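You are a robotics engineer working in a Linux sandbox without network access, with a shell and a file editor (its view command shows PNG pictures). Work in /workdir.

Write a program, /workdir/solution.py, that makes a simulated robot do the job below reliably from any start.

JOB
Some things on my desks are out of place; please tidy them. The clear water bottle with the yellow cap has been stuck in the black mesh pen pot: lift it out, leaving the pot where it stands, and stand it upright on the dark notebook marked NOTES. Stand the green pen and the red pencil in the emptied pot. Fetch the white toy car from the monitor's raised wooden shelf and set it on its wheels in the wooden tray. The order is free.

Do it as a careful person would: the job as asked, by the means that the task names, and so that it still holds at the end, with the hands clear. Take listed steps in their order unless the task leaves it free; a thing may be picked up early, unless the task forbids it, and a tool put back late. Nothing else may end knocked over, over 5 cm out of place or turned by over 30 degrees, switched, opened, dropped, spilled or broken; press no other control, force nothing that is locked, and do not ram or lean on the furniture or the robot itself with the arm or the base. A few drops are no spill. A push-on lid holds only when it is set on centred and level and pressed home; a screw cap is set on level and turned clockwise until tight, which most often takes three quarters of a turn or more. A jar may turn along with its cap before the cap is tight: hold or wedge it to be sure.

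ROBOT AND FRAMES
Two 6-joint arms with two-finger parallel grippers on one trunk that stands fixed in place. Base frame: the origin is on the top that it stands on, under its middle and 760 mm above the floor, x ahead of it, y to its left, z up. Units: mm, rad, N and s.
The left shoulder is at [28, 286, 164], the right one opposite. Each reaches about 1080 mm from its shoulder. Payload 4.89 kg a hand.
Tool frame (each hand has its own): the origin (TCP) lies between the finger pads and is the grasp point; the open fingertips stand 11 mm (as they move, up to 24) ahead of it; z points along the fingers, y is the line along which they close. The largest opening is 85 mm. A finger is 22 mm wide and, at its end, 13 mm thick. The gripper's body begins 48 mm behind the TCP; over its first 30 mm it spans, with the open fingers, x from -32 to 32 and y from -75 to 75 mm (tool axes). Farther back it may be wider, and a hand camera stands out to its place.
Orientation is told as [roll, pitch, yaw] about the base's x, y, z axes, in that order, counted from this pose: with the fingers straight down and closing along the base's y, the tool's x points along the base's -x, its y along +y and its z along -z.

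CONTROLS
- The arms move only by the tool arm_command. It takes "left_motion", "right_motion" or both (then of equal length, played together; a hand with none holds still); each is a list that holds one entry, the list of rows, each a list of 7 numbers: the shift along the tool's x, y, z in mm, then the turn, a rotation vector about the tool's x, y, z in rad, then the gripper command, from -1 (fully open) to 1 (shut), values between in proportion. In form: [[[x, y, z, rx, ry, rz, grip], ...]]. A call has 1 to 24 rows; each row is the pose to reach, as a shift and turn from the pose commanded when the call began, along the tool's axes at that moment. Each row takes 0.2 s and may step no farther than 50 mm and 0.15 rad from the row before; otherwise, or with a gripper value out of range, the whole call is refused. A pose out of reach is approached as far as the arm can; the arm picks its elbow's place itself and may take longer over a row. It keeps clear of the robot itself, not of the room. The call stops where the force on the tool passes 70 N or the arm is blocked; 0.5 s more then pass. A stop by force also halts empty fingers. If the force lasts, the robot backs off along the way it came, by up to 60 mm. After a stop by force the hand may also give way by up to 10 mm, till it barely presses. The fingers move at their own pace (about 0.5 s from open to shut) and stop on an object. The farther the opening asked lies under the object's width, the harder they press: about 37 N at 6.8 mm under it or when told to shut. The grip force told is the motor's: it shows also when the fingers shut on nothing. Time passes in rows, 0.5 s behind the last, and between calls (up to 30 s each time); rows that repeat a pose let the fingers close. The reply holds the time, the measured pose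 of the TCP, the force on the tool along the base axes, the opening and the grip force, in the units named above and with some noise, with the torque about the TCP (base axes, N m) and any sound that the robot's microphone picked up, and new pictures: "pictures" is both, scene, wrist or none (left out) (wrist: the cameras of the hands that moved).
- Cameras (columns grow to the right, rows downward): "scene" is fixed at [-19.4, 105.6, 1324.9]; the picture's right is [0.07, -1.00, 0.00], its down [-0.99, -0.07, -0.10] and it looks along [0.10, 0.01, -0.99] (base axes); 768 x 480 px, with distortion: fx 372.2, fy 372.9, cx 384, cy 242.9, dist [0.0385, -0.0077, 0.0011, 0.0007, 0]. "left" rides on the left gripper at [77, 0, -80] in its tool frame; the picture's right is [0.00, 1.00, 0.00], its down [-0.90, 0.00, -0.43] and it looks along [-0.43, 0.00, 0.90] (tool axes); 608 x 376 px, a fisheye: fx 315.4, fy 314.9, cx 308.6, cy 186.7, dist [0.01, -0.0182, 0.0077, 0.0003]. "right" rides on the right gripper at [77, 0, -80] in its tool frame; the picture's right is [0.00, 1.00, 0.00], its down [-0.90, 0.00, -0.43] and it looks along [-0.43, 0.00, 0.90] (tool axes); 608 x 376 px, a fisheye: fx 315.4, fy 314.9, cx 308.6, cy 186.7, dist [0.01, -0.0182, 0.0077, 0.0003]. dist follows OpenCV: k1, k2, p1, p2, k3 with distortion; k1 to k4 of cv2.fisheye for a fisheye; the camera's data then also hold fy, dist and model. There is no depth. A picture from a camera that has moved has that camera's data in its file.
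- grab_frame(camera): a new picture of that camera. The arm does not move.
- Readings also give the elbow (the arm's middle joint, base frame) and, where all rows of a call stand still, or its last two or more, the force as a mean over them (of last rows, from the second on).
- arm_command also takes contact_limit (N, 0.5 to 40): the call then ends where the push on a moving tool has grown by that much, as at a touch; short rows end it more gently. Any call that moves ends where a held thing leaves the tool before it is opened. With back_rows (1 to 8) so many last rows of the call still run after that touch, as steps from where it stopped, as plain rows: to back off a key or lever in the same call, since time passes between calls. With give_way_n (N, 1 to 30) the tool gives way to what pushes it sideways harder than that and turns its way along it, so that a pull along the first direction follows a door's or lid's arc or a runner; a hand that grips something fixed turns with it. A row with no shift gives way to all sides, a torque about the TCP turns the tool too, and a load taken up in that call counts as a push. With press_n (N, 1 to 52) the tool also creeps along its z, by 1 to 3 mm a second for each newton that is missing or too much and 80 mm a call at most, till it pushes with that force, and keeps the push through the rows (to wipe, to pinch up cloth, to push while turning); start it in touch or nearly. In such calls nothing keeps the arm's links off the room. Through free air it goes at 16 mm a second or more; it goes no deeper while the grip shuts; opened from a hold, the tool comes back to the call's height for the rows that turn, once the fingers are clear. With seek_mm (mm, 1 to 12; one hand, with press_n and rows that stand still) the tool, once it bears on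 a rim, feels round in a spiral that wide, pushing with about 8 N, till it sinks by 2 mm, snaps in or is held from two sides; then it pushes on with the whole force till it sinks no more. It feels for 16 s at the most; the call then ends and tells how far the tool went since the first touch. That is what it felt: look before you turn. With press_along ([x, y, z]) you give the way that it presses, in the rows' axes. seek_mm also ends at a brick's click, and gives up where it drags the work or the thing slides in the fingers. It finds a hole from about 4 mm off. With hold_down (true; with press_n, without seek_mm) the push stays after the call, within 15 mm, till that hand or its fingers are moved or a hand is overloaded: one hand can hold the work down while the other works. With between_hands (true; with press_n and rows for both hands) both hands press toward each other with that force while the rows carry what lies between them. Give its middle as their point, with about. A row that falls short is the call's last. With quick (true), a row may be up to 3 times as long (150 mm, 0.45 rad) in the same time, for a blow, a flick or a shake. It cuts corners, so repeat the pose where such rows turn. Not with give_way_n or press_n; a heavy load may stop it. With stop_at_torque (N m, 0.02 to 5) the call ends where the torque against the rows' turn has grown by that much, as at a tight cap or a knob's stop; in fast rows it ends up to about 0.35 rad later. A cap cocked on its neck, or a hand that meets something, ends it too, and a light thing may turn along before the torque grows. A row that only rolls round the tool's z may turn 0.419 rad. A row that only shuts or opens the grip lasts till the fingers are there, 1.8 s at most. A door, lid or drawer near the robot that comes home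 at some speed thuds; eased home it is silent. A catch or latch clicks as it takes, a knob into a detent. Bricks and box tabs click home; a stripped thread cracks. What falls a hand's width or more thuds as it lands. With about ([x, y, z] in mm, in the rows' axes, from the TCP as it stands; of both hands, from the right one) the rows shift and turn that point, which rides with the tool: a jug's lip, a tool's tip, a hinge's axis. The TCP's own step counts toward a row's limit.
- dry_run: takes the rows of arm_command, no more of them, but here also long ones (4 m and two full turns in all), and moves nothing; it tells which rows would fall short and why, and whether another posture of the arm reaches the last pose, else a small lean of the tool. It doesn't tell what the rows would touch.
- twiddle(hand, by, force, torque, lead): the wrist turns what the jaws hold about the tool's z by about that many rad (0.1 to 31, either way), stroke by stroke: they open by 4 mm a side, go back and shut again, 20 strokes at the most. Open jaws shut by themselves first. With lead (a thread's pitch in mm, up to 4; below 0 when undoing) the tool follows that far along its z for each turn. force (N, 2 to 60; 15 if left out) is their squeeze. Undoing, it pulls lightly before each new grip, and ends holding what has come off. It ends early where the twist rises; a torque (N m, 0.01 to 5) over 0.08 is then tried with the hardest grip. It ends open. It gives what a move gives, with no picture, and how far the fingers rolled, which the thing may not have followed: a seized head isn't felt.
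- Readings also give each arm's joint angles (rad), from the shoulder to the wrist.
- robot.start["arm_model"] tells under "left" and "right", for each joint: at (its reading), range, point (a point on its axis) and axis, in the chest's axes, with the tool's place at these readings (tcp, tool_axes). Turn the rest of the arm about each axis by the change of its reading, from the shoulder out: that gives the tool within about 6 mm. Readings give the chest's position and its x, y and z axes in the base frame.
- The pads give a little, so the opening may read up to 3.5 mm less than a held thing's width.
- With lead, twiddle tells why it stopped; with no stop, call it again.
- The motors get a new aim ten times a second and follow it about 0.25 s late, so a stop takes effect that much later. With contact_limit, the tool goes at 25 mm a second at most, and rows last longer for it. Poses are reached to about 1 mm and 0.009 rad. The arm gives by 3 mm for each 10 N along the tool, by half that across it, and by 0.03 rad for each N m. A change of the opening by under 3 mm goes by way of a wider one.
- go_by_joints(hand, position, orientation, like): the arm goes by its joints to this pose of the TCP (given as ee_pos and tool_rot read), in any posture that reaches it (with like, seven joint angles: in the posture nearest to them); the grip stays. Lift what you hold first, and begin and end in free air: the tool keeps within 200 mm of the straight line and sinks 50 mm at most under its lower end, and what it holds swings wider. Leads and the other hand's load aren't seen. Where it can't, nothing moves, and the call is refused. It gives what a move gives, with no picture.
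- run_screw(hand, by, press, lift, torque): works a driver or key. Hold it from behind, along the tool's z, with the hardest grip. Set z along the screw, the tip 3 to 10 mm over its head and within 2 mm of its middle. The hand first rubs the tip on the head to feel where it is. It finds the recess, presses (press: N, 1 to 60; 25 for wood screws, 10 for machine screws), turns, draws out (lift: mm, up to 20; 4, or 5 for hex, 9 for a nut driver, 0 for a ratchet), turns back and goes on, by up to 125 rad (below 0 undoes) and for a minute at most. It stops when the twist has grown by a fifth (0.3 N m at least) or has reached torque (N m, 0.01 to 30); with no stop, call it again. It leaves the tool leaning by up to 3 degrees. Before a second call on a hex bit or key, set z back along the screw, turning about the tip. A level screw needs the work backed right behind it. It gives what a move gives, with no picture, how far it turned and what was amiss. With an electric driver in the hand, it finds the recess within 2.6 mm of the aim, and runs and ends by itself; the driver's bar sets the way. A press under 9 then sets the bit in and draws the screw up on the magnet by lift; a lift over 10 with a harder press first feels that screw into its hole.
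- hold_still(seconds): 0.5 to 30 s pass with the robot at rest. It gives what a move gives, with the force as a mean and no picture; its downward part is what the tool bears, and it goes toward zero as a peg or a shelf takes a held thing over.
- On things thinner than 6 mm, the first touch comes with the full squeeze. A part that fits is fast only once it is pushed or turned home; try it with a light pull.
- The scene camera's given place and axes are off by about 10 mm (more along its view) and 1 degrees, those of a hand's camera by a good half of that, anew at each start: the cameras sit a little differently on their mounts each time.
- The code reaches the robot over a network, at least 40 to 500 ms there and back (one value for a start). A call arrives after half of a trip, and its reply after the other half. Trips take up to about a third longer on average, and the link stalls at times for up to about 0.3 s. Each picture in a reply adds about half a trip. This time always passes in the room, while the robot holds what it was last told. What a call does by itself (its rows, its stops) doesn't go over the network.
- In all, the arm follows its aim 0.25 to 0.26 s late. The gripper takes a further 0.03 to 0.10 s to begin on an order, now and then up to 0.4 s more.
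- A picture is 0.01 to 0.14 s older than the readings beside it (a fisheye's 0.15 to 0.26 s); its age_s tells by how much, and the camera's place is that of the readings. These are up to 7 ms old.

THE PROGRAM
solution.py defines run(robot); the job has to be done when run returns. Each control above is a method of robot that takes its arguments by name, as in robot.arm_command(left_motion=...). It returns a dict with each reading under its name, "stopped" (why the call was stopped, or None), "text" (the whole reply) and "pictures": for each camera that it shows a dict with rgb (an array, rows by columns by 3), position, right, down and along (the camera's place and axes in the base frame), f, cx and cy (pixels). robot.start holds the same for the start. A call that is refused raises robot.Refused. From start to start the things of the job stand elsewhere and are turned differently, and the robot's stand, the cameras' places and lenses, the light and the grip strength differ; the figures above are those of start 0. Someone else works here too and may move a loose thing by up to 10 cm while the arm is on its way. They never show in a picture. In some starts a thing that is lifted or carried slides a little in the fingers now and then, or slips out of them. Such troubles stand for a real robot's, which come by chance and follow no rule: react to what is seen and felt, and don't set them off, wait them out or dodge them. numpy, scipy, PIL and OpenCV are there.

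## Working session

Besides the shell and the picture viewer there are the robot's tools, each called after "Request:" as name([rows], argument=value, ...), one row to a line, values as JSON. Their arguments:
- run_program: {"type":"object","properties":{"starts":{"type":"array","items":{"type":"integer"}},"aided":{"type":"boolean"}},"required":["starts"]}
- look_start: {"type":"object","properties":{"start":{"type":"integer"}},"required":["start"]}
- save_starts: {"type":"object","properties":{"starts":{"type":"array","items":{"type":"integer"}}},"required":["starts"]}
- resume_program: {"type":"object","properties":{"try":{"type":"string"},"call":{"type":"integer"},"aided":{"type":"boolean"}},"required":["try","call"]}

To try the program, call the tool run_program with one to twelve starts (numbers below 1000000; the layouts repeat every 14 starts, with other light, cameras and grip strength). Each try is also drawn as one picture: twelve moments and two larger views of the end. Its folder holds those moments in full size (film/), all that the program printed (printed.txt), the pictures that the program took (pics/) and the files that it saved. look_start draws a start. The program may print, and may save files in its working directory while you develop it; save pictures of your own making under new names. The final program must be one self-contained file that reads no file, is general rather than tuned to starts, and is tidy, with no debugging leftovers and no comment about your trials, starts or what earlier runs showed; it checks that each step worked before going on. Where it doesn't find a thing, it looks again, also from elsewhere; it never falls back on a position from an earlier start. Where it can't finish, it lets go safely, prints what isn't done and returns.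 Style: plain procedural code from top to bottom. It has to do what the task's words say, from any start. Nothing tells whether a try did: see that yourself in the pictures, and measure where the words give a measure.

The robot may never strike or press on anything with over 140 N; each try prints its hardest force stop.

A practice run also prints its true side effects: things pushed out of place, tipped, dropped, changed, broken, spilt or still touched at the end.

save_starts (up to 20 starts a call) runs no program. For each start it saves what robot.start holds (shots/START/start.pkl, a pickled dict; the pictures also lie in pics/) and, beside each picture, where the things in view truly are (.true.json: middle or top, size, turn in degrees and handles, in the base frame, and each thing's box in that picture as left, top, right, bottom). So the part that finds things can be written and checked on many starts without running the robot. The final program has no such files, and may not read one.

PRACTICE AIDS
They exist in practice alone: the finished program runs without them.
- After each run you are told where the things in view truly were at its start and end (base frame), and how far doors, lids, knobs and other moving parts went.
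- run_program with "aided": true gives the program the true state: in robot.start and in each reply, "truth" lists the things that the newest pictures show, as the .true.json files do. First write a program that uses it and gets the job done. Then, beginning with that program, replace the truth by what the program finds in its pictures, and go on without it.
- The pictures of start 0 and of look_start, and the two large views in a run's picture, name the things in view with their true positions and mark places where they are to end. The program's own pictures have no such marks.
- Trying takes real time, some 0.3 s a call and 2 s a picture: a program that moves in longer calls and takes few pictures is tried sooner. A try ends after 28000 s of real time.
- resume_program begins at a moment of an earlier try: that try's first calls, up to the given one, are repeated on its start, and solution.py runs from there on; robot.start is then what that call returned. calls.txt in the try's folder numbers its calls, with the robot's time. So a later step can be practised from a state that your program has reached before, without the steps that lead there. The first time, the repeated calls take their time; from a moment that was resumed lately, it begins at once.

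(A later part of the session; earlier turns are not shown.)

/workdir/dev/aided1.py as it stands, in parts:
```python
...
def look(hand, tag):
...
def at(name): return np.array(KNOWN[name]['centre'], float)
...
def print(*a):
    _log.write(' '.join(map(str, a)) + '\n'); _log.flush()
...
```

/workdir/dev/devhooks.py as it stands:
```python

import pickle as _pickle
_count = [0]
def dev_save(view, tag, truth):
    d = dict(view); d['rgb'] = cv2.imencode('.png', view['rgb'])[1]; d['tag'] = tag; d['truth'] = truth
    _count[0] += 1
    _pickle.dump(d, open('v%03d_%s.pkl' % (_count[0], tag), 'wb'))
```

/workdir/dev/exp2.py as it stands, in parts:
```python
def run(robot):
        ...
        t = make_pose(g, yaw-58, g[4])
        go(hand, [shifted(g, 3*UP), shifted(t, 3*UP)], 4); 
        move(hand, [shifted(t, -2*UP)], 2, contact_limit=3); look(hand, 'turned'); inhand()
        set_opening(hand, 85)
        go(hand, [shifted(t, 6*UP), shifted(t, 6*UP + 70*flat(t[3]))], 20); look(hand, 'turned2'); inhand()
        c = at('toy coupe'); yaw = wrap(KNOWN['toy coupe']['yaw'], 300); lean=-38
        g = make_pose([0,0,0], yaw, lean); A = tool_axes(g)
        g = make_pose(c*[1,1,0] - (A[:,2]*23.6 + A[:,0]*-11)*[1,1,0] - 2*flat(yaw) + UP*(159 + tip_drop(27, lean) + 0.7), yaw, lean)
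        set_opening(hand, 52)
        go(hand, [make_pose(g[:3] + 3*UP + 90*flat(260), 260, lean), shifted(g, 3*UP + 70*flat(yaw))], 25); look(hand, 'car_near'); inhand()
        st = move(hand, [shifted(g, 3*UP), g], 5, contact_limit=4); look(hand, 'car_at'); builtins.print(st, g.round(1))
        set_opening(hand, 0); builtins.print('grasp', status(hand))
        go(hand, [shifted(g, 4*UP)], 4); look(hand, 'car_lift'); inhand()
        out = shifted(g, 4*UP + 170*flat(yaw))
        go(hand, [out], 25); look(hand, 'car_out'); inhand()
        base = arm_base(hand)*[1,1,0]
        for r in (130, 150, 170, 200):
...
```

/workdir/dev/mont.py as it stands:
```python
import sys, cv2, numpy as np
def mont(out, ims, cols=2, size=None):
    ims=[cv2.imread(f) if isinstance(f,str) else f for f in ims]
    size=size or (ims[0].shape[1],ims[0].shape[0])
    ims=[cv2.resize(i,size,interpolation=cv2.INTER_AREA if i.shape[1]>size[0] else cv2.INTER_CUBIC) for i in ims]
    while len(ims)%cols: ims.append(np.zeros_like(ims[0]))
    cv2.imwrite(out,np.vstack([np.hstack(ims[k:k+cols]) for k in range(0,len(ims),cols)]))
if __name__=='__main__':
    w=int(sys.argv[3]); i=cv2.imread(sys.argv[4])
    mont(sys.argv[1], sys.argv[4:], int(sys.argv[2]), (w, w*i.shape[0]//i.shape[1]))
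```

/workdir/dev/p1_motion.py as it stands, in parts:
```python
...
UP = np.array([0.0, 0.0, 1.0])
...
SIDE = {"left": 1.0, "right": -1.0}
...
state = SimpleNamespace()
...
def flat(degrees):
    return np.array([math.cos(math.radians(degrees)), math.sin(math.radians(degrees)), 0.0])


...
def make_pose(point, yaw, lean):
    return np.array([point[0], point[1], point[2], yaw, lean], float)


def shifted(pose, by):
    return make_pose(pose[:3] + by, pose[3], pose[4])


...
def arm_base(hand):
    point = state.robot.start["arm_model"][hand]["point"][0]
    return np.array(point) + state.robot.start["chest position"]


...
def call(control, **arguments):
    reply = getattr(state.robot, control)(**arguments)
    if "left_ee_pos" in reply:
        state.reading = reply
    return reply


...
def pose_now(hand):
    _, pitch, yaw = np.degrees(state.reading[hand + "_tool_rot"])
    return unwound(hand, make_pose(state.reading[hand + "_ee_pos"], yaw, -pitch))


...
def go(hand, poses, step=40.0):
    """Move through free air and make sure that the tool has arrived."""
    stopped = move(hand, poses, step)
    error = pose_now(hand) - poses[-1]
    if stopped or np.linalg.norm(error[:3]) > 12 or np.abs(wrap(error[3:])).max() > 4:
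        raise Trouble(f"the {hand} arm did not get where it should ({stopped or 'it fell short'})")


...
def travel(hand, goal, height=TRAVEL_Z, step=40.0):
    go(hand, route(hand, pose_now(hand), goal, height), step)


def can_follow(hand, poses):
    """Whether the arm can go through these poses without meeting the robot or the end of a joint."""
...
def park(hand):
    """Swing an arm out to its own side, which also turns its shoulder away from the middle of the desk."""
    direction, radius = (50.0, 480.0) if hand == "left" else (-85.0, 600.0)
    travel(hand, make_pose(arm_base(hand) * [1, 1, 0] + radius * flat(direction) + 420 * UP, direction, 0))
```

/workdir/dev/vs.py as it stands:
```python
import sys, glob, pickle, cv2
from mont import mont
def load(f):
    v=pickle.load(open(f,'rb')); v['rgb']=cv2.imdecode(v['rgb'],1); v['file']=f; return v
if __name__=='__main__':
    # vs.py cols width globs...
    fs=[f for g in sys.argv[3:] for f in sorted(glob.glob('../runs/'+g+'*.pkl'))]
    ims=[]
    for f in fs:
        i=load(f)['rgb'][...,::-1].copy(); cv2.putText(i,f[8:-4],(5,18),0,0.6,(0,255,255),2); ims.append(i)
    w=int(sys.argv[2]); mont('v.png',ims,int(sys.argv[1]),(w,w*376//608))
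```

Request:
resume_program(try="008_start13", call=102, aided=true)

```text
start 13: the program ran to its end; ended at 185 s after 12 calls; force stops 0; side effects: none; picture: runs/016_start13/film.png
truly, at the start (base frame, mm): water bottle middle [400.0, 0.0, 111.0], turned 0.0 degrees; notebook middle [416.0, -140.0, 7.0], turned -87.0 degrees; pen middle [79.0, -139.0, 5.0], turned 87.0 degrees; pen pot top [400.0, 0.0, 4.0], turned 0.0 degrees; pencil middle [165.0, 97.0, 4.0], turned -98.0 degrees; toy coupe middle [-53.0, 947.0, 167.0], turned 4.0 degrees; wooden tray top [530.0, 60.0, 6.0], turned 90.0 degrees; spray bottle trigger middle [563.0, -270.0, 225.0], turned to -0.0 degrees (shut 0.0, open 20.0); spray bottle middle [600.0, -270.0, 135.0], turned 0.0 degrees; power strip switch middle [652.0, 215.0, 40.0], turned to 12.0 degrees (shut -12.0, open 12.0); lid middle [400.0, 0.0, 214.0], turned 0.0 degrees; aa battery middle [501.0, 314.0, 7.0], turned 20.0 degrees; harmonica middle [400.0, 200.0, 11.0], turned -105.0 degrees; wooden tray middle [530.0, 60.0, 23.0], turned 90.0 degrees; guitar string box middle [541.0, 418.0, 12.0], turned -81.0 degrees; bass string box middle [545.0, 418.0, 4.0], turned -90.0 degrees
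truly, at the end (base frame, mm): water bottle middle [419.0, -141.0, 120.0], turned -3.0 degrees; notebook middle [416.0, -140.0, 7.0], turned -87.0 degrees; pen middle [398.0, -12.0, 63.0], turned 139.0 degrees; pen pot top [400.0, 0.0, 4.0], turned 0.0 degrees; pencil middle [387.0, -11.0, 77.0], turned -117.0 degrees; toy coupe middle [-52.0, 947.0, 167.0], turned -54.0 degrees; wooden tray top [530.0, 60.0, 6.0], turned 90.0 degrees; toy car front wheel middle [-39.0, 927.0, 161.0], turned to -11.7 degrees (shut 0.0, open 360.0); toy car rear wheel middle [-66.0, 966.0, 161.0], turned to 2.3 degrees (shut 0.0, open 360.0); toy car front wheel middle [-201.0, 944.0, 161.0], turned to -0.0 degrees (shut 0.0, open 360.0); studio speaker middle [97.0, 1036.0, 247.0], turned -17.0 degrees; audio interface middle [-123.0, 969.0, 24.0], turned 3.0 degrees; toy roadster middle [-224.0, 946.0, 167.0], turned -4.0 degrees; microphone plug middle [-185.0, 888.0, 23.0], turned 3.0 degrees; polished stone middle [-32.0, 1108.0, 171.0], turned 10.0 degrees; toy car rear wheel middle [-247.0, 948.0, 161.0], turned to -0.0 degrees (shut 0.0, open 360.0)
truly, parts that move: spray bottle trigger turns from 0 (shut) to 20 (open) degrees: -0 at the start, -0 to -0 on the way, -0 at the end; power strip switch turns from -12 (shut) to 12 (open) degrees: 12 at the start, 12 to 12 on the way, 12 at the end; toy car front wheel turns from 0 (shut) to 360 (open) degrees: -0 at the start, -11.9 to -0 on the way, -11.9 at the end; toy car rear wheel turns from 0 (shut) to 360 (open) degrees: -0 at the start, -0 to -0 on the way, -0 at the end; toy car front wheel turns from 0 (shut) to 360 (open) degrees: -0 at the start, -0 to -0 on the way, -0 at the end; toy car rear wheel turns from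 0 (shut) to 360 (open) degrees: -0 at the start, -0 to -0 on the way, -0 at the end; toy car rear wheel turns from 0 (shut) to 360 (open) degrees: 0.3 at the start, 0.3 to 0.3 on the way, 0.3 at the end; toy car rear wheel turns from 0 (shut) to 360 (open) degrees: 0.3 at the start, 0.3 to 0.3 on the way, 0.3 at the end
  in hand 174.3 [-7.  -0.2 10.5] 0 -54.0 74.1 15.2
  in hand 178.3 [43.9 -1.2 57.5] 0 -54.0 85.3 0.1
TROUBLE the left arm did not get where it should (it fell short) ([-25.5, 879.0, 187.8], 52.3, [0.3, 0.3, -0.2], 0.1, None)
  in hand 184.1 [44.4  2.7 61.5] 0 -54.0 52.3 0.1
```

```bash
cd /workdir/dev && sed -i 's/yaw-58/yaw-66/; s/yaw = wrap(KNOWN\[.toy coupe.\]\[.yaw.\], 300); lean=-38/yaw = min(288, wrap(KNOWN["toy coupe"]["yaw"], 300)); lean=-38/; s/set_opening(hand, 52)/set_opening(hand, 58)/' exp2.py && grep -n "288" exp2.py && cat p1_motion.py devhooks.py aided1.py exp2.py > ../solution.py; python3 -c "
import pickle; d=pickle.load(open('/workdir/shots/0/start.pkl','rb')); print(d['arm_model']['left']['range'])"
```

```text
17:        c = at('toy coupe'); yaw = min(288, wrap(KNOWN["toy coupe"]["yaw"], 300)); lean=-38
[[-2.96706, 2.96706], [-1.65806, 1.95477], [0.0, 0.0], [0.03491, 2.86234], [-1.15192, 4.76475], [-2.96706, 2.96706], [-3.05433, 3.05433]]
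```

Request:
resume_program(try="008_start13", call=102, aided=true)

```text
start 13: the program ran to its end; ended at 212 s after 33 calls; force stops 0; side effects: car white is still touched; picture: runs/017_start13/film.png
truly, at the start (base frame, mm): water bottle middle [400.0, 0.0, 111.0], turned 0.0 degrees; notebook middle [416.0, -140.0, 7.0], turned -87.0 degrees; pen middle [79.0, -139.0, 5.0], turned 87.0 degrees; pen pot top [400.0, 0.0, 4.0], turned 0.0 degrees; pencil middle [165.0, 97.0, 4.0], turned -98.0 degrees; toy coupe middle [-53.0, 947.0, 167.0], turned 4.0 degrees; wooden tray top [530.0, 60.0, 6.0], turned 90.0 degrees; spray bottle trigger middle [563.0, -270.0, 225.0], turned to -0.0 degrees (shut 0.0, open 20.0); spray bottle middle [600.0, -270.0, 135.0], turned 0.0 degrees; power strip switch middle [652.0, 215.0, 40.0], turned to 12.0 degrees (shut -12.0, open 12.0); lid middle [400.0, 0.0, 214.0], turned 0.0 degrees; aa battery middle [501.0, 314.0, 7.0], turned 20.0 degrees; harmonica middle [400.0, 200.0, 11.0], turned -105.0 degrees; wooden tray middle [530.0, 60.0, 23.0], turned 90.0 degrees; guitar string box middle [541.0, 418.0, 12.0], turned -81.0 degrees; bass string box middle [545.0, 418.0, 4.0], turned -90.0 degrees
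truly, at the end (base frame, mm): water bottle middle [419.0, -141.0, 120.0], turned -3.0 degrees; notebook middle [416.0, -140.0, 7.0], turned -87.0 degrees; pen middle [398.0, -12.0, 63.0], turned 139.0 degrees; pen pot top [400.0, 0.0, 4.0], turned 0.0 degrees; pencil middle [387.0, -11.0, 77.0], turned -117.0 degrees; toy coupe middle [0.0, 787.0, 171.0], turned -75.0 degrees; wooden tray top [530.0, 60.0, 6.0], turned 90.0 degrees; toy car front wheel middle [6.0, 764.0, 165.0], turned to -0.5 degrees (shut 0.0, open 360.0); toy car rear wheel middle [-6.0, 810.0, 165.0], turned to 4.6 degrees (shut 0.0, open 360.0); headphone volume knob middle [-45.0, 918.0, 30.0], turned to 160.0 degrees (shut 0.0, open 270.0); line gain knob middle [-89.0, 915.0, 30.0], turned to 90.0 degrees (shut 0.0, open 270.0); big volume knob middle [-118.0, 912.0, 23.0], turned to 90.0 degrees (shut 0.0, open 270.0); toy car front wheel middle [-201.0, 944.0, 161.0], turned to -0.0 degrees (shut 0.0, open 360.0); microphone gain knob middle [-164.0, 910.0, 30.0], turned to 160.0 degrees (shut 0.0, open 270.0); microphone plug middle [-185.0, 888.0, 23.0], turned 3.0 degrees; studio speaker middle [97.0, 1036.0, 247.0], turned -17.0 degrees
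truly, parts that move: spray bottle trigger turns from 0 (shut) to 20 (open) degrees: -0 at the start, -0 to -0 on the way, -0 at the end; power strip switch turns from -12 (shut) to 12 (open) degrees: 12 at the start, 12 to 12 on the way, 12 at the end; toy car front wheel turns from 0 (shut) to 360 (open) degrees: -0 at the start, -11.9 to -0 on the way, -11.9 at the end; toy car rear wheel turns from 0 (shut) to 360 (open) degrees: -0 at the start, -0 to -0 on the way, -0 at the end; toy car front wheel turns from 0 (shut) to 360 (open) degrees: -0 at the start, -0 to -0 on the way, -0 at the end; toy car rear wheel turns from 0 (shut) to 360 (open) degrees: -0 at the start, -0 to -0 on the way, -0 at the end; toy car rear wheel turns from 0 (shut) to 360 (open) degrees: 0.3 at the start, 0.3 to 0.3 on the way, 0.3 at the end; toy car rear wheel turns from 0 (shut) to 360 (open) degrees: 0.3 at the start, 0.3 to 0.3 on the way, 0.3 at the end
  in hand 174.3 [-7.5  0.  10.2] 1 -62.0 74.1 15.2
  in hand 179.1 [43.1 -0.1 56.2] 0 -62.0 85.2 0.0
  in hand 185.3 [44.5  1.5 60.6] 0 -62.0 58.4 0.1
None [-50.8 942.3 185.1 288.  -38. ]
grasp ([-50.2, 941.5, 185.7], 27.5, [-0.9, -0.3, 3.0], 40.6, None)
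  in hand 193.2 [-6.6  0.5 18.2] 1 -75.0 27.5 40.9
  in hand 196.8 [-6.7  0.1 18.5] 1 -75.0 27.5 40.7
130 60 False left hand would fall short: row 2, 3, 4, 5, 6, 7 (row 2: the arm would meet the robot's body; short by 110.0 m
130 100 False left hand would fall short: row 2, 3, 4, 5, 6, 7 (row 2: the arm would meet the robot's body; short by 110.0 m
150 60 False left hand would fall short: row 2, 3, 4, 5, 6, 7 (row 2: the arm would meet the robot's body; short by 110.0 m
150 100 False left hand would fall short: row 2, 3, 4, 5, 6, 7 (row 2: the arm would meet the robot's body; short by 110.0 m
170 60 False left hand would fall short: row 2, 3, 4, 5, 6, 7 (row 2: the arm would meet the robot's body; short by 110.0 m
170 100 False left hand would fall short: row 2, 3, 4, 5, 6, 7 (row 2: the arm would meet the robot's body; short by 110.0 m
200 60 False left hand would fall short: row 2, 3, 4, 5, 6, 7 (row 2: the arm would meet the robot's body; short by 110.0 m
200 100 False left hand would fall short: row 2, 3, 4, 5, 6, 7 (row 2: the arm would meet the robot's body; short by 110.0 m
  in hand 203.3 [-7.5  0.3 18. ] 1 -76.0 27.5 40.6
  in hand 207.1 [-6.6  0.5 17.9] 1 -75.0 27.5 40.8
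  in hand 211.1 [-7.5 -0.1 17.9] 1 -75.0 27.5 41.0
```

```bash
cd /workdir/dev && tail -2 ../runs/017_start13/calls.txt; cat > exp3.py <<'EOF'
def run(robot):
    import builtins
    hand='left'
    state.robot, state.reading, state.opening, state.active = robot, robot.start, {"left": 0.0, "right": 85.0}, 'left'
    state.reading = call('hold_still', seconds=0.5)
    base = arm_base(hand)*[1,1,0]; builtins.print(base)
    p = pose_now(hand)
    go(hand, [make_pose([100,760,200], 270, -10), make_pose([100,760,200], 90, -10)])
    can_follow(hand, [make_pose(base + 300*flat(80) + 100*UP, 80, -38)]); builtins.print(state.dry_text)
    for lean, dy in ((-38,0), (-20,0), (0,0), (-38, 40), (-38,-40), (-55,0), (20,180)):
        row = []
        for z in (70, 140, 250, 350):
            best = None
            for r in (300, 260, 230, 200, 180, 160, 140, 120):
                way = [make_pose(base + 330*flat(80) + z*UP, 80+dy/2, lean), make_pose(base + 330*flat(60) + z*UP, 60+dy, lean)] + [make_pose(base + r*flat(a) + z*UP, a+dy, lean) for a in (50, 30, 10)]
                if can_follow(hand, way): best = r
                else: break
            row.append((z, best, state.dry_text[28:75].replace("the arm would meet ","")))
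        builtins.print(lean, dy, [(a,b) for a,b,c in row], row[0][2])
EOF
cat p1_motion.py devhooks.py aided1.py exp3.py > ../solution.py
```

```text
134 211.1 s arm_command
135 211.4 s grab_frame
```

Request:
resume_program(try="017_start13", call=135, aided=true)

```text
start 13: the program ran to its end; ended at 291 s after 209 calls; force stops 0; side effects: car white is still touched; picture: runs/018_start13/film.png
truly, at the start (base frame, mm): water bottle middle [400.0, 0.0, 111.0], turned 0.0 degrees; notebook middle [416.0, -140.0, 7.0], turned -87.0 degrees; pen middle [79.0, -139.0, 5.0], turned 87.0 degrees; pen pot top [400.0, 0.0, 4.0], turned 0.0 degrees; pencil middle [165.0, 97.0, 4.0], turned -98.0 degrees; toy coupe middle [-53.0, 947.0, 167.0], turned 4.0 degrees; wooden tray top [530.0, 60.0, 6.0], turned 90.0 degrees; spray bottle trigger middle [563.0, -270.0, 225.0], turned to -0.0 degrees (shut 0.0, open 20.0); spray bottle middle [600.0, -270.0, 135.0], turned 0.0 degrees; power strip switch middle [652.0, 215.0, 40.0], turned to 12.0 degrees (shut -12.0, open 12.0); lid middle [400.0, 0.0, 214.0], turned 0.0 degrees; aa battery middle [501.0, 314.0, 7.0], turned 20.0 degrees; harmonica middle [400.0, 200.0, 11.0], turned -105.0 degrees; wooden tray middle [530.0, 60.0, 23.0], turned 90.0 degrees; guitar string box middle [541.0, 418.0, 12.0], turned -81.0 degrees; bass string box middle [545.0, 418.0, 4.0], turned -90.0 degrees
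truly, at the end (base frame, mm): water bottle middle [419.0, -141.0, 120.0], turned -3.0 degrees; notebook middle [416.0, -140.0, 7.0], turned -87.0 degrees; pen middle [398.0, -12.0, 63.0], turned 139.0 degrees; pen pot top [400.0, 0.0, 4.0], turned 0.0 degrees; pencil middle [387.0, -11.0, 77.0], turned -117.0 degrees; toy coupe middle [101.0, 772.0, 185.0], turned 92.0 degrees; wooden tray top [530.0, 60.0, 6.0], turned 90.0 degrees; toy car front wheel middle [100.0, 796.0, 191.0], turned to 261.1 degrees (shut 0.0, open 360.0); headphone volume knob middle [-45.0, 918.0, 30.0], turned to 160.0 degrees (shut 0.0, open 270.0); studio speaker middle [97.0, 1036.0, 247.0], turned -17.0 degrees; line gain knob middle [-89.0, 915.0, 30.0], turned to 90.0 degrees (shut 0.0, open 270.0); big volume knob middle [-118.0, 912.0, 23.0], turned to 90.0 degrees (shut 0.0, open 270.0); microphone gain knob middle [-164.0, 910.0, 30.0], turned to 160.0 degrees (shut 0.0, open 270.0); audio interface middle [-123.0, 969.0, 24.0], turned 3.0 degrees; toy car front wheel middle [-201.0, 944.0, 161.0], turned to -0.0 degrees (shut 0.0, open 360.0); scroll wheel middle [-203.0, 679.0, 26.0], turned to 0.0 degrees (shut 0.0, open 360.0)
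truly, parts that move: spray bottle trigger turns from 0 (shut) to 20 (open) degrees: -0 at the start, -0 to -0 on the way, -0 at the end; power strip switch turns from -12 (shut) to 12 (open) degrees: 12 at the start, 12 to 12 on the way, 12 at the end; toy car front wheel turns from 0 (shut) to 360 (open) degrees: -0 at the start, -11.9 to -0 on the way, -11.9 at the end; toy car rear wheel turns from 0 (shut) to 360 (open) degrees: -0 at the start, -0 to -0 on the way, -0 at the end; toy car front wheel turns from 0 (shut) to 360 (open) degrees: -0 at the start, -0 to -0 on the way, -0 at the end; toy car rear wheel turns from 0 (shut) to 360 (open) degrees: -0 at the start, -0 to -0 on the way, -0 at the end; toy car rear wheel turns from 0 (shut) to 360 (open) degrees: 0.3 at the start, 0.3 to 0.3 on the way, 0.3 at the end; toy car rear wheel turns from 0 (shut) to 360 (open) degrees: 0.4 at the start, 0.4 to 0.4 on the way, 0.4 at the end
[ 60. 420.   0.]
every row is in reach
-38 0 [(70, 140), (140, 140), (250, 120), (350, 120)] row 3, 4, 5 (row 3: the robo
-20 0 [(70, 160), (140, 160), (250, 120), (350, 120)] row 3, 4, 5 (row 3: the robo
0 0 [(70, 230), (140, 230), (250, 200), (350, 180)] row 3, 4, 5 (row 3: the robo
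-38 40 [(70, 160), (140, 180), (250, 120), (350, 120)] row 3, 4, 5 (row 3: the robo
-38 -40 [(70, 140), (140, 120), (250, 120), (350, 120)] row 3, 4, 5 (row 3: the robo
-55 0 [(70, 140), (140, 120), (250, 120), (350, 120)] row 3, 4, 5 (row 3: the robo
20 180 [(70, 140), (140, 160), (250, 120), (350, 120)] row 3, 4, 5 (row 3: the robo
```

```bash
cd /workdir/dev && python3 - <<'EOF'
import glob, cv2, numpy as np
from vs import load
from mont import mont
ims=[]
for f in sorted(glob.glob('../runs/00[5678]*/v*trouble*.pkl')+glob.glob('../runs/01[345]*/v*_t.pkl')+glob.glob('../runs/00[67]_start3/v*.pkl')[-0:0]):
    v=load(f)
    for t in v['truth'] or []:
        if t['name']=='toy coupe' and v['hand']!='scene':
            print(f, t)
            ims.append(v['rgb'][...,::-1])
print(len(ims))
mont('v.png',ims[:9],3,(608,376))
EOF
ls ../runs/007_start3 ../runs/006_start3 | tr '\n' ' ' | cut -c1-1500
```

```text
../runs/006_start3/v038_trouble.pkl {'name': 'toy coupe', 'centre': [102.0, 672.0, 9.0], 'size': [74.0, 27.0, 17.0], 'yaw': 87.0, 'tilt': 180, 'foot_top_z': [0.0, 17.0]}
../runs/006_start4/v027_trouble.pkl {'name': 'toy coupe', 'centre': [-103.0, 997.0, 167.0], 'size': [74.0, 27.0, 17.0], 'yaw': 4.0, 'tilt': 0, 'foot_top_z': [159.0, 176.0]}
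../runs/006_start5/v017_trouble.pkl {'name': 'toy coupe', 'centre': [-103.0, 947.0, 167.0], 'size': [74.0, 27.0, 17.0], 'yaw': 4.0, 'tilt': 0, 'foot_top_z': [159.0, 176.0]}
../runs/008_start11/v053_trouble.pkl {'name': 'toy coupe', 'centre': [74.0, 807.0, 12.0], 'size': [74.0, 27.0, 17.0], 'yaw': -22.0, 'tilt': 0, 'foot_top_z': [3.0, 20.0]}
../runs/008_start11/v055_trouble2.pkl {'name': 'toy coupe', 'centre': [74.0, 807.0, 12.0], 'size': [74.0, 27.0, 17.0], 'yaw': -22.0, 'tilt': 0, 'foot_top_z': [3.0, 20.0]}
../runs/008_start13/v039_trouble.pkl {'name': 'toy coupe', 'centre': [372.0, 152.0, -672.0], 'size': [74.0, 27.0, 17.0], 'yaw': -17.0, 'tilt': 88, 'foot_top_z': [-708.0, -636.0]}
../runs/008_start5/v038_trouble.pkl {'name': 'toy coupe', 'centre': [-154.0, 747.0, 12.0], 'size': [74.0, 27.0, 17.0], 'yaw': 10.0, 'tilt': 118, 'foot_top_z': [-5.0, 28.0]}
../runs/008_start5/v040_trouble2.pkl {'name': 'toy coupe', 'centre': [-154.0, 747.0, 12.0], 'size': [74.0, 27.0, 17.0], 'yaw': 10.0, 'tilt': 118, 'foot_top_z': [-5.0, 28.0]}
../runs/008_start6/v056_trouble.pkl {'name': 'toy coupe', 'centre': [-19.0, 619.0, 12.0], 'size': [74.0, 27.0, 17.0], 'yaw': 42.0, 'tilt': 1, 'foot_top_z': [3.0, 20.0]}
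../runs/008_start6/v058_trouble2.pkl {'name': 'toy coupe', 'centre': [-19.0, 619.0, 12.0], 'size': [74.0, 27.0, 17.0], 'yaw': 42.0, 'tilt': 0, 'foot_top_z': [3.0, 20.0]}
../runs/008_start8/v038_trouble.pkl {'name': 'toy coupe', 'centre': [50.0, 794.0, 12.0], 'size': [74.0, 27.0, 17.0], 'yaw': -98.0, 'tilt': 0, 'foot_top_z': [3.0, 20.0]}
../runs/008_start8/v040_trouble2.pkl {'name': 'toy coupe', 'centre': [50.0, 794.0, 12.0], 'size': [74.0, 27.0, 17.0], 'yaw': -98.0, 'tilt': 0, 'foot_top_z': [3.0, 20.0]}
../runs/013_start13/v004_t.pkl {'name': 'toy coupe', 'centre': [-27.0, 799.0, 12.0], 'size': [74.0, 27.0, 17.0], 'yaw': 2.0, 'tilt': 0, 'foot_top_z': [3.0, 20.0]}
../runs/014_start8/v004_t.pkl {'name': 'toy coupe', 'centre': [256.0, 820.0, -707.0], 'size': [74.0, 27.0, 17.0], 'yaw': -166.0, 'tilt': 66, 'foot_top_z': [-744.0, -669.0]}
../runs/015_start6/v003_t.pkl {'name': 'toy coupe', 'centre': [-127.0, 691.0, 12.0], 'size': [74.0, 27.0, 17.0], 'yaw': 159.0, 'tilt': 0, 'foot_top_z': [3.0, 20.0]}
15
../runs/006_start3: calls.txt film film.png pics printed.txt solution.py v001_survey.pkl v002_survey.pkl v003_survey.pkl v004_survey.pkl v005_cap.pkl v006_cap2.pkl v007_cap_at.pkl v008_held.pkl v009_held2.pkl v010_held3.pkl v011_placed.pkl v012_pot.pkl v013_pot.pkl v014_pen_high.pkl v015_pen_low.pkl v016_pen_at.pkl v017_pen_lift.pkl v018_pen_over.pkl v019_pen_in.pkl v020_pen_placed.pkl v021_pen_placed2.pkl v022_pencil_high.pkl v023_pencil_low.pkl v024_pencil_at.pkl v025_pencil_lift.pkl v026_pencil_over.pkl v027_pencil_in.pkl v028_pencil_placed.pkl v029_pencil_placed2.pkl v030_shelf.pkl v031_shelf.pkl v032_shelf.pkl v033_car_far.pkl v034_car_near.pkl v035_car_near.pkl v036_car_at.pkl v037_car_lift.pkl v038_trouble.pkl v039_trouble.pkl  ../runs/007_start3: calls.txt film film.png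 pics printed.txt solution.py v001_a.pkl v002_b.pkl v003_b.pkl v004_b.pkl v005_b.pkl 
```

View /workdir/dev/v.png

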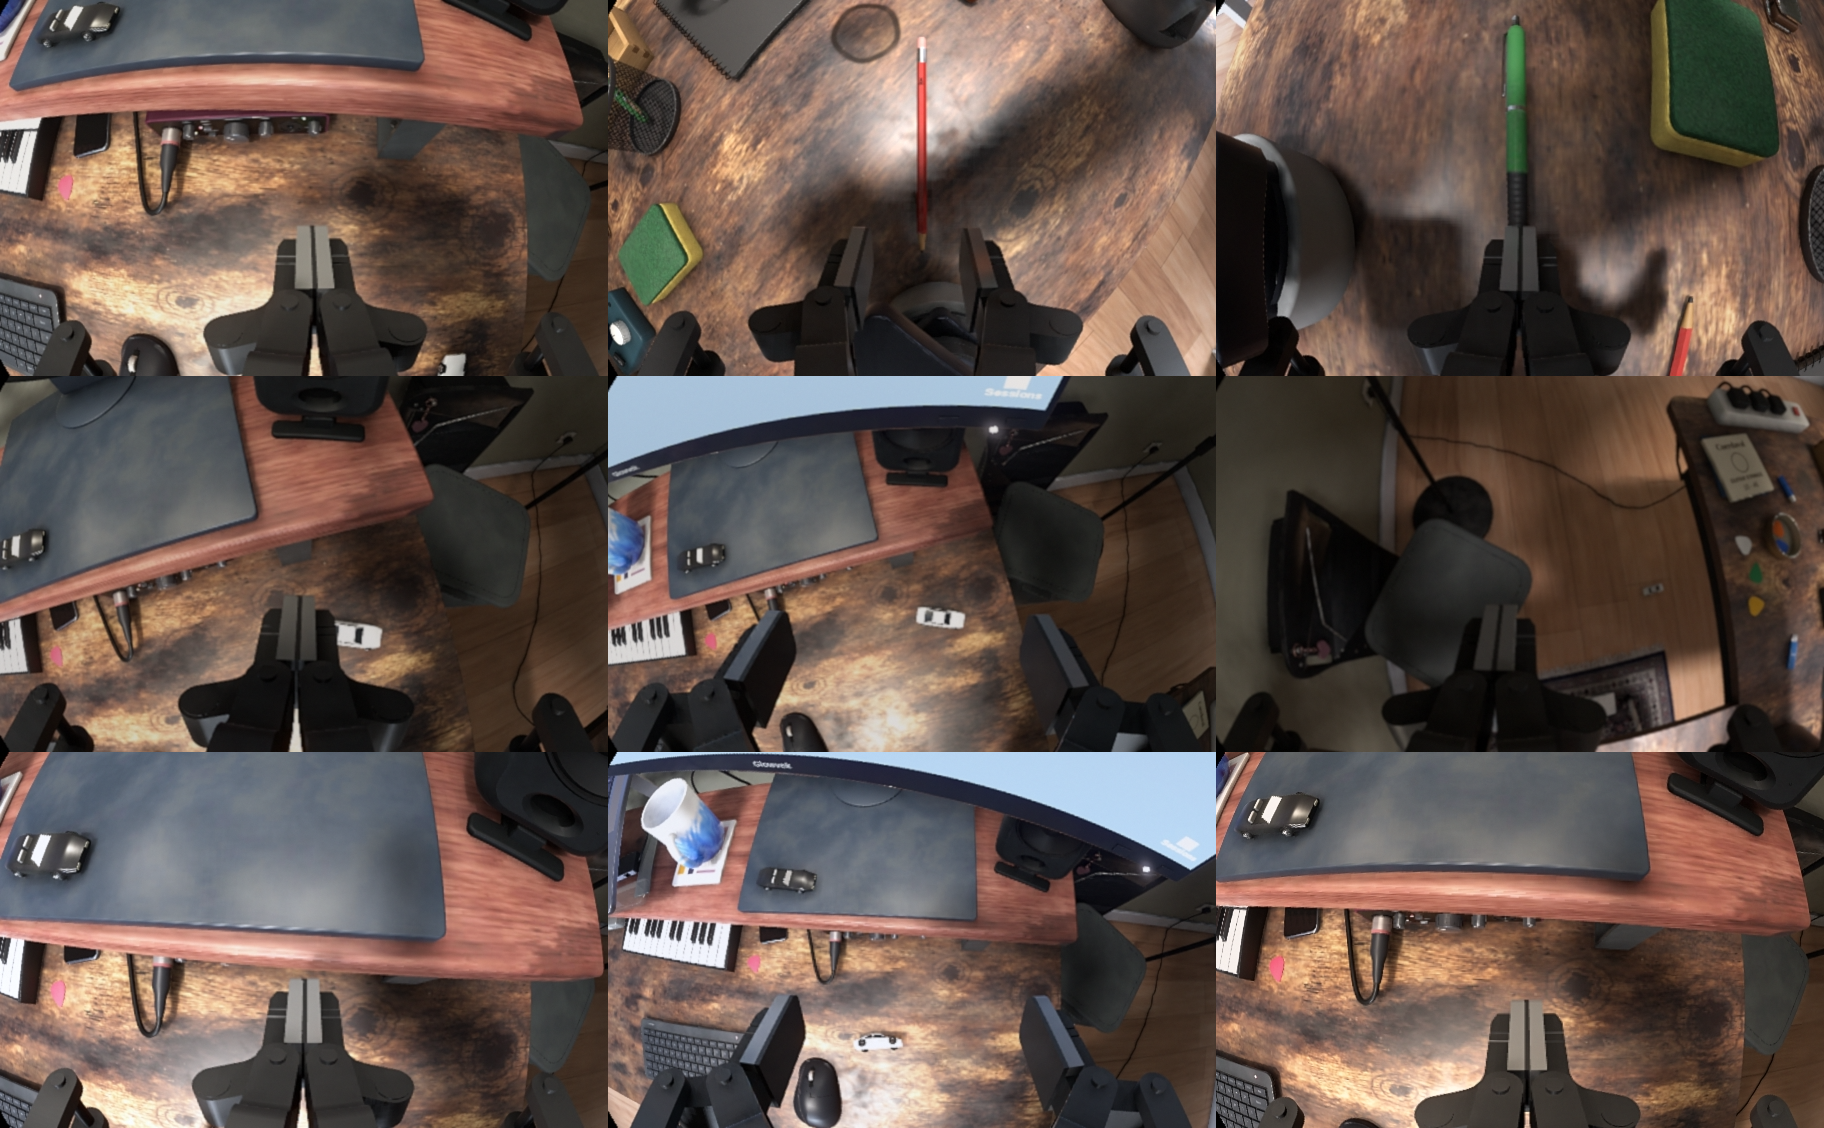

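```bash
cd /workdir/dev && cat > exp4.py <<'EOF'
def pair(hand, tag):
    p = pose_now(hand)
    look(hand, tag+'_0'); call('hold_still', seconds=0.5); look(hand, tag+'_a')
    go(hand, [shifted(p, 30*flat(p[3]+90))]); call('hold_still', seconds=0.5); look(hand, tag+'_b')
def run(robot):
    hand='left'
    state.robot, state.reading, state.opening, state.active = robot, robot.start, {"left": 85.0, "right": 85.0}, 'left'
    for h in SIDE:
        p = pose_now(h); go(h, [make_pose([p[0], p[1], 420], p[3], p[4])])
    park('right')
    base = arm_base(hand)*[1,1,0]
    for a, r, dy, lean in [(-25, 470, 0, -20), (-52, 640, -20, -20), (-72, 520, -70, -15), (-50, 380, 40, -10), (-50, 380, -30, 5), (75, 330, 10, 15), (110, 330, -20, 15)]:
        travel(hand, make_pose(base + r*flat(a) + 400*UP, a+dy, lean)); pair(hand, 'sweep')
    c = at('toy coupe')
    go(hand, [make_pose([c[0], 740, 330], 90, 0), make_pose([c[0], 740, 330], 274, -10), make_pose([c[0], c[1]-170, 300], 274, -55)]); pair(hand, 'car_far')
    go(hand, [make_pose([c[0], c[1]-90, 200], 274, -45)]); pair(hand, 'car_near')
    go(hand, [make_pose([c[0], 740, 330], 274, -10)])
    for name, z in (('lid', 330), ('notebook', 300), ('wooden tray', 300)):
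        travel(hand, make_pose(at(name)*[1,1,0] + z*UP, -45, -20)); pair(hand, name.split()[-1])
EOF
cat p1_motion.py devhooks.py aided1.py exp4.py > ../solution.py
```

```text
(no output)
```

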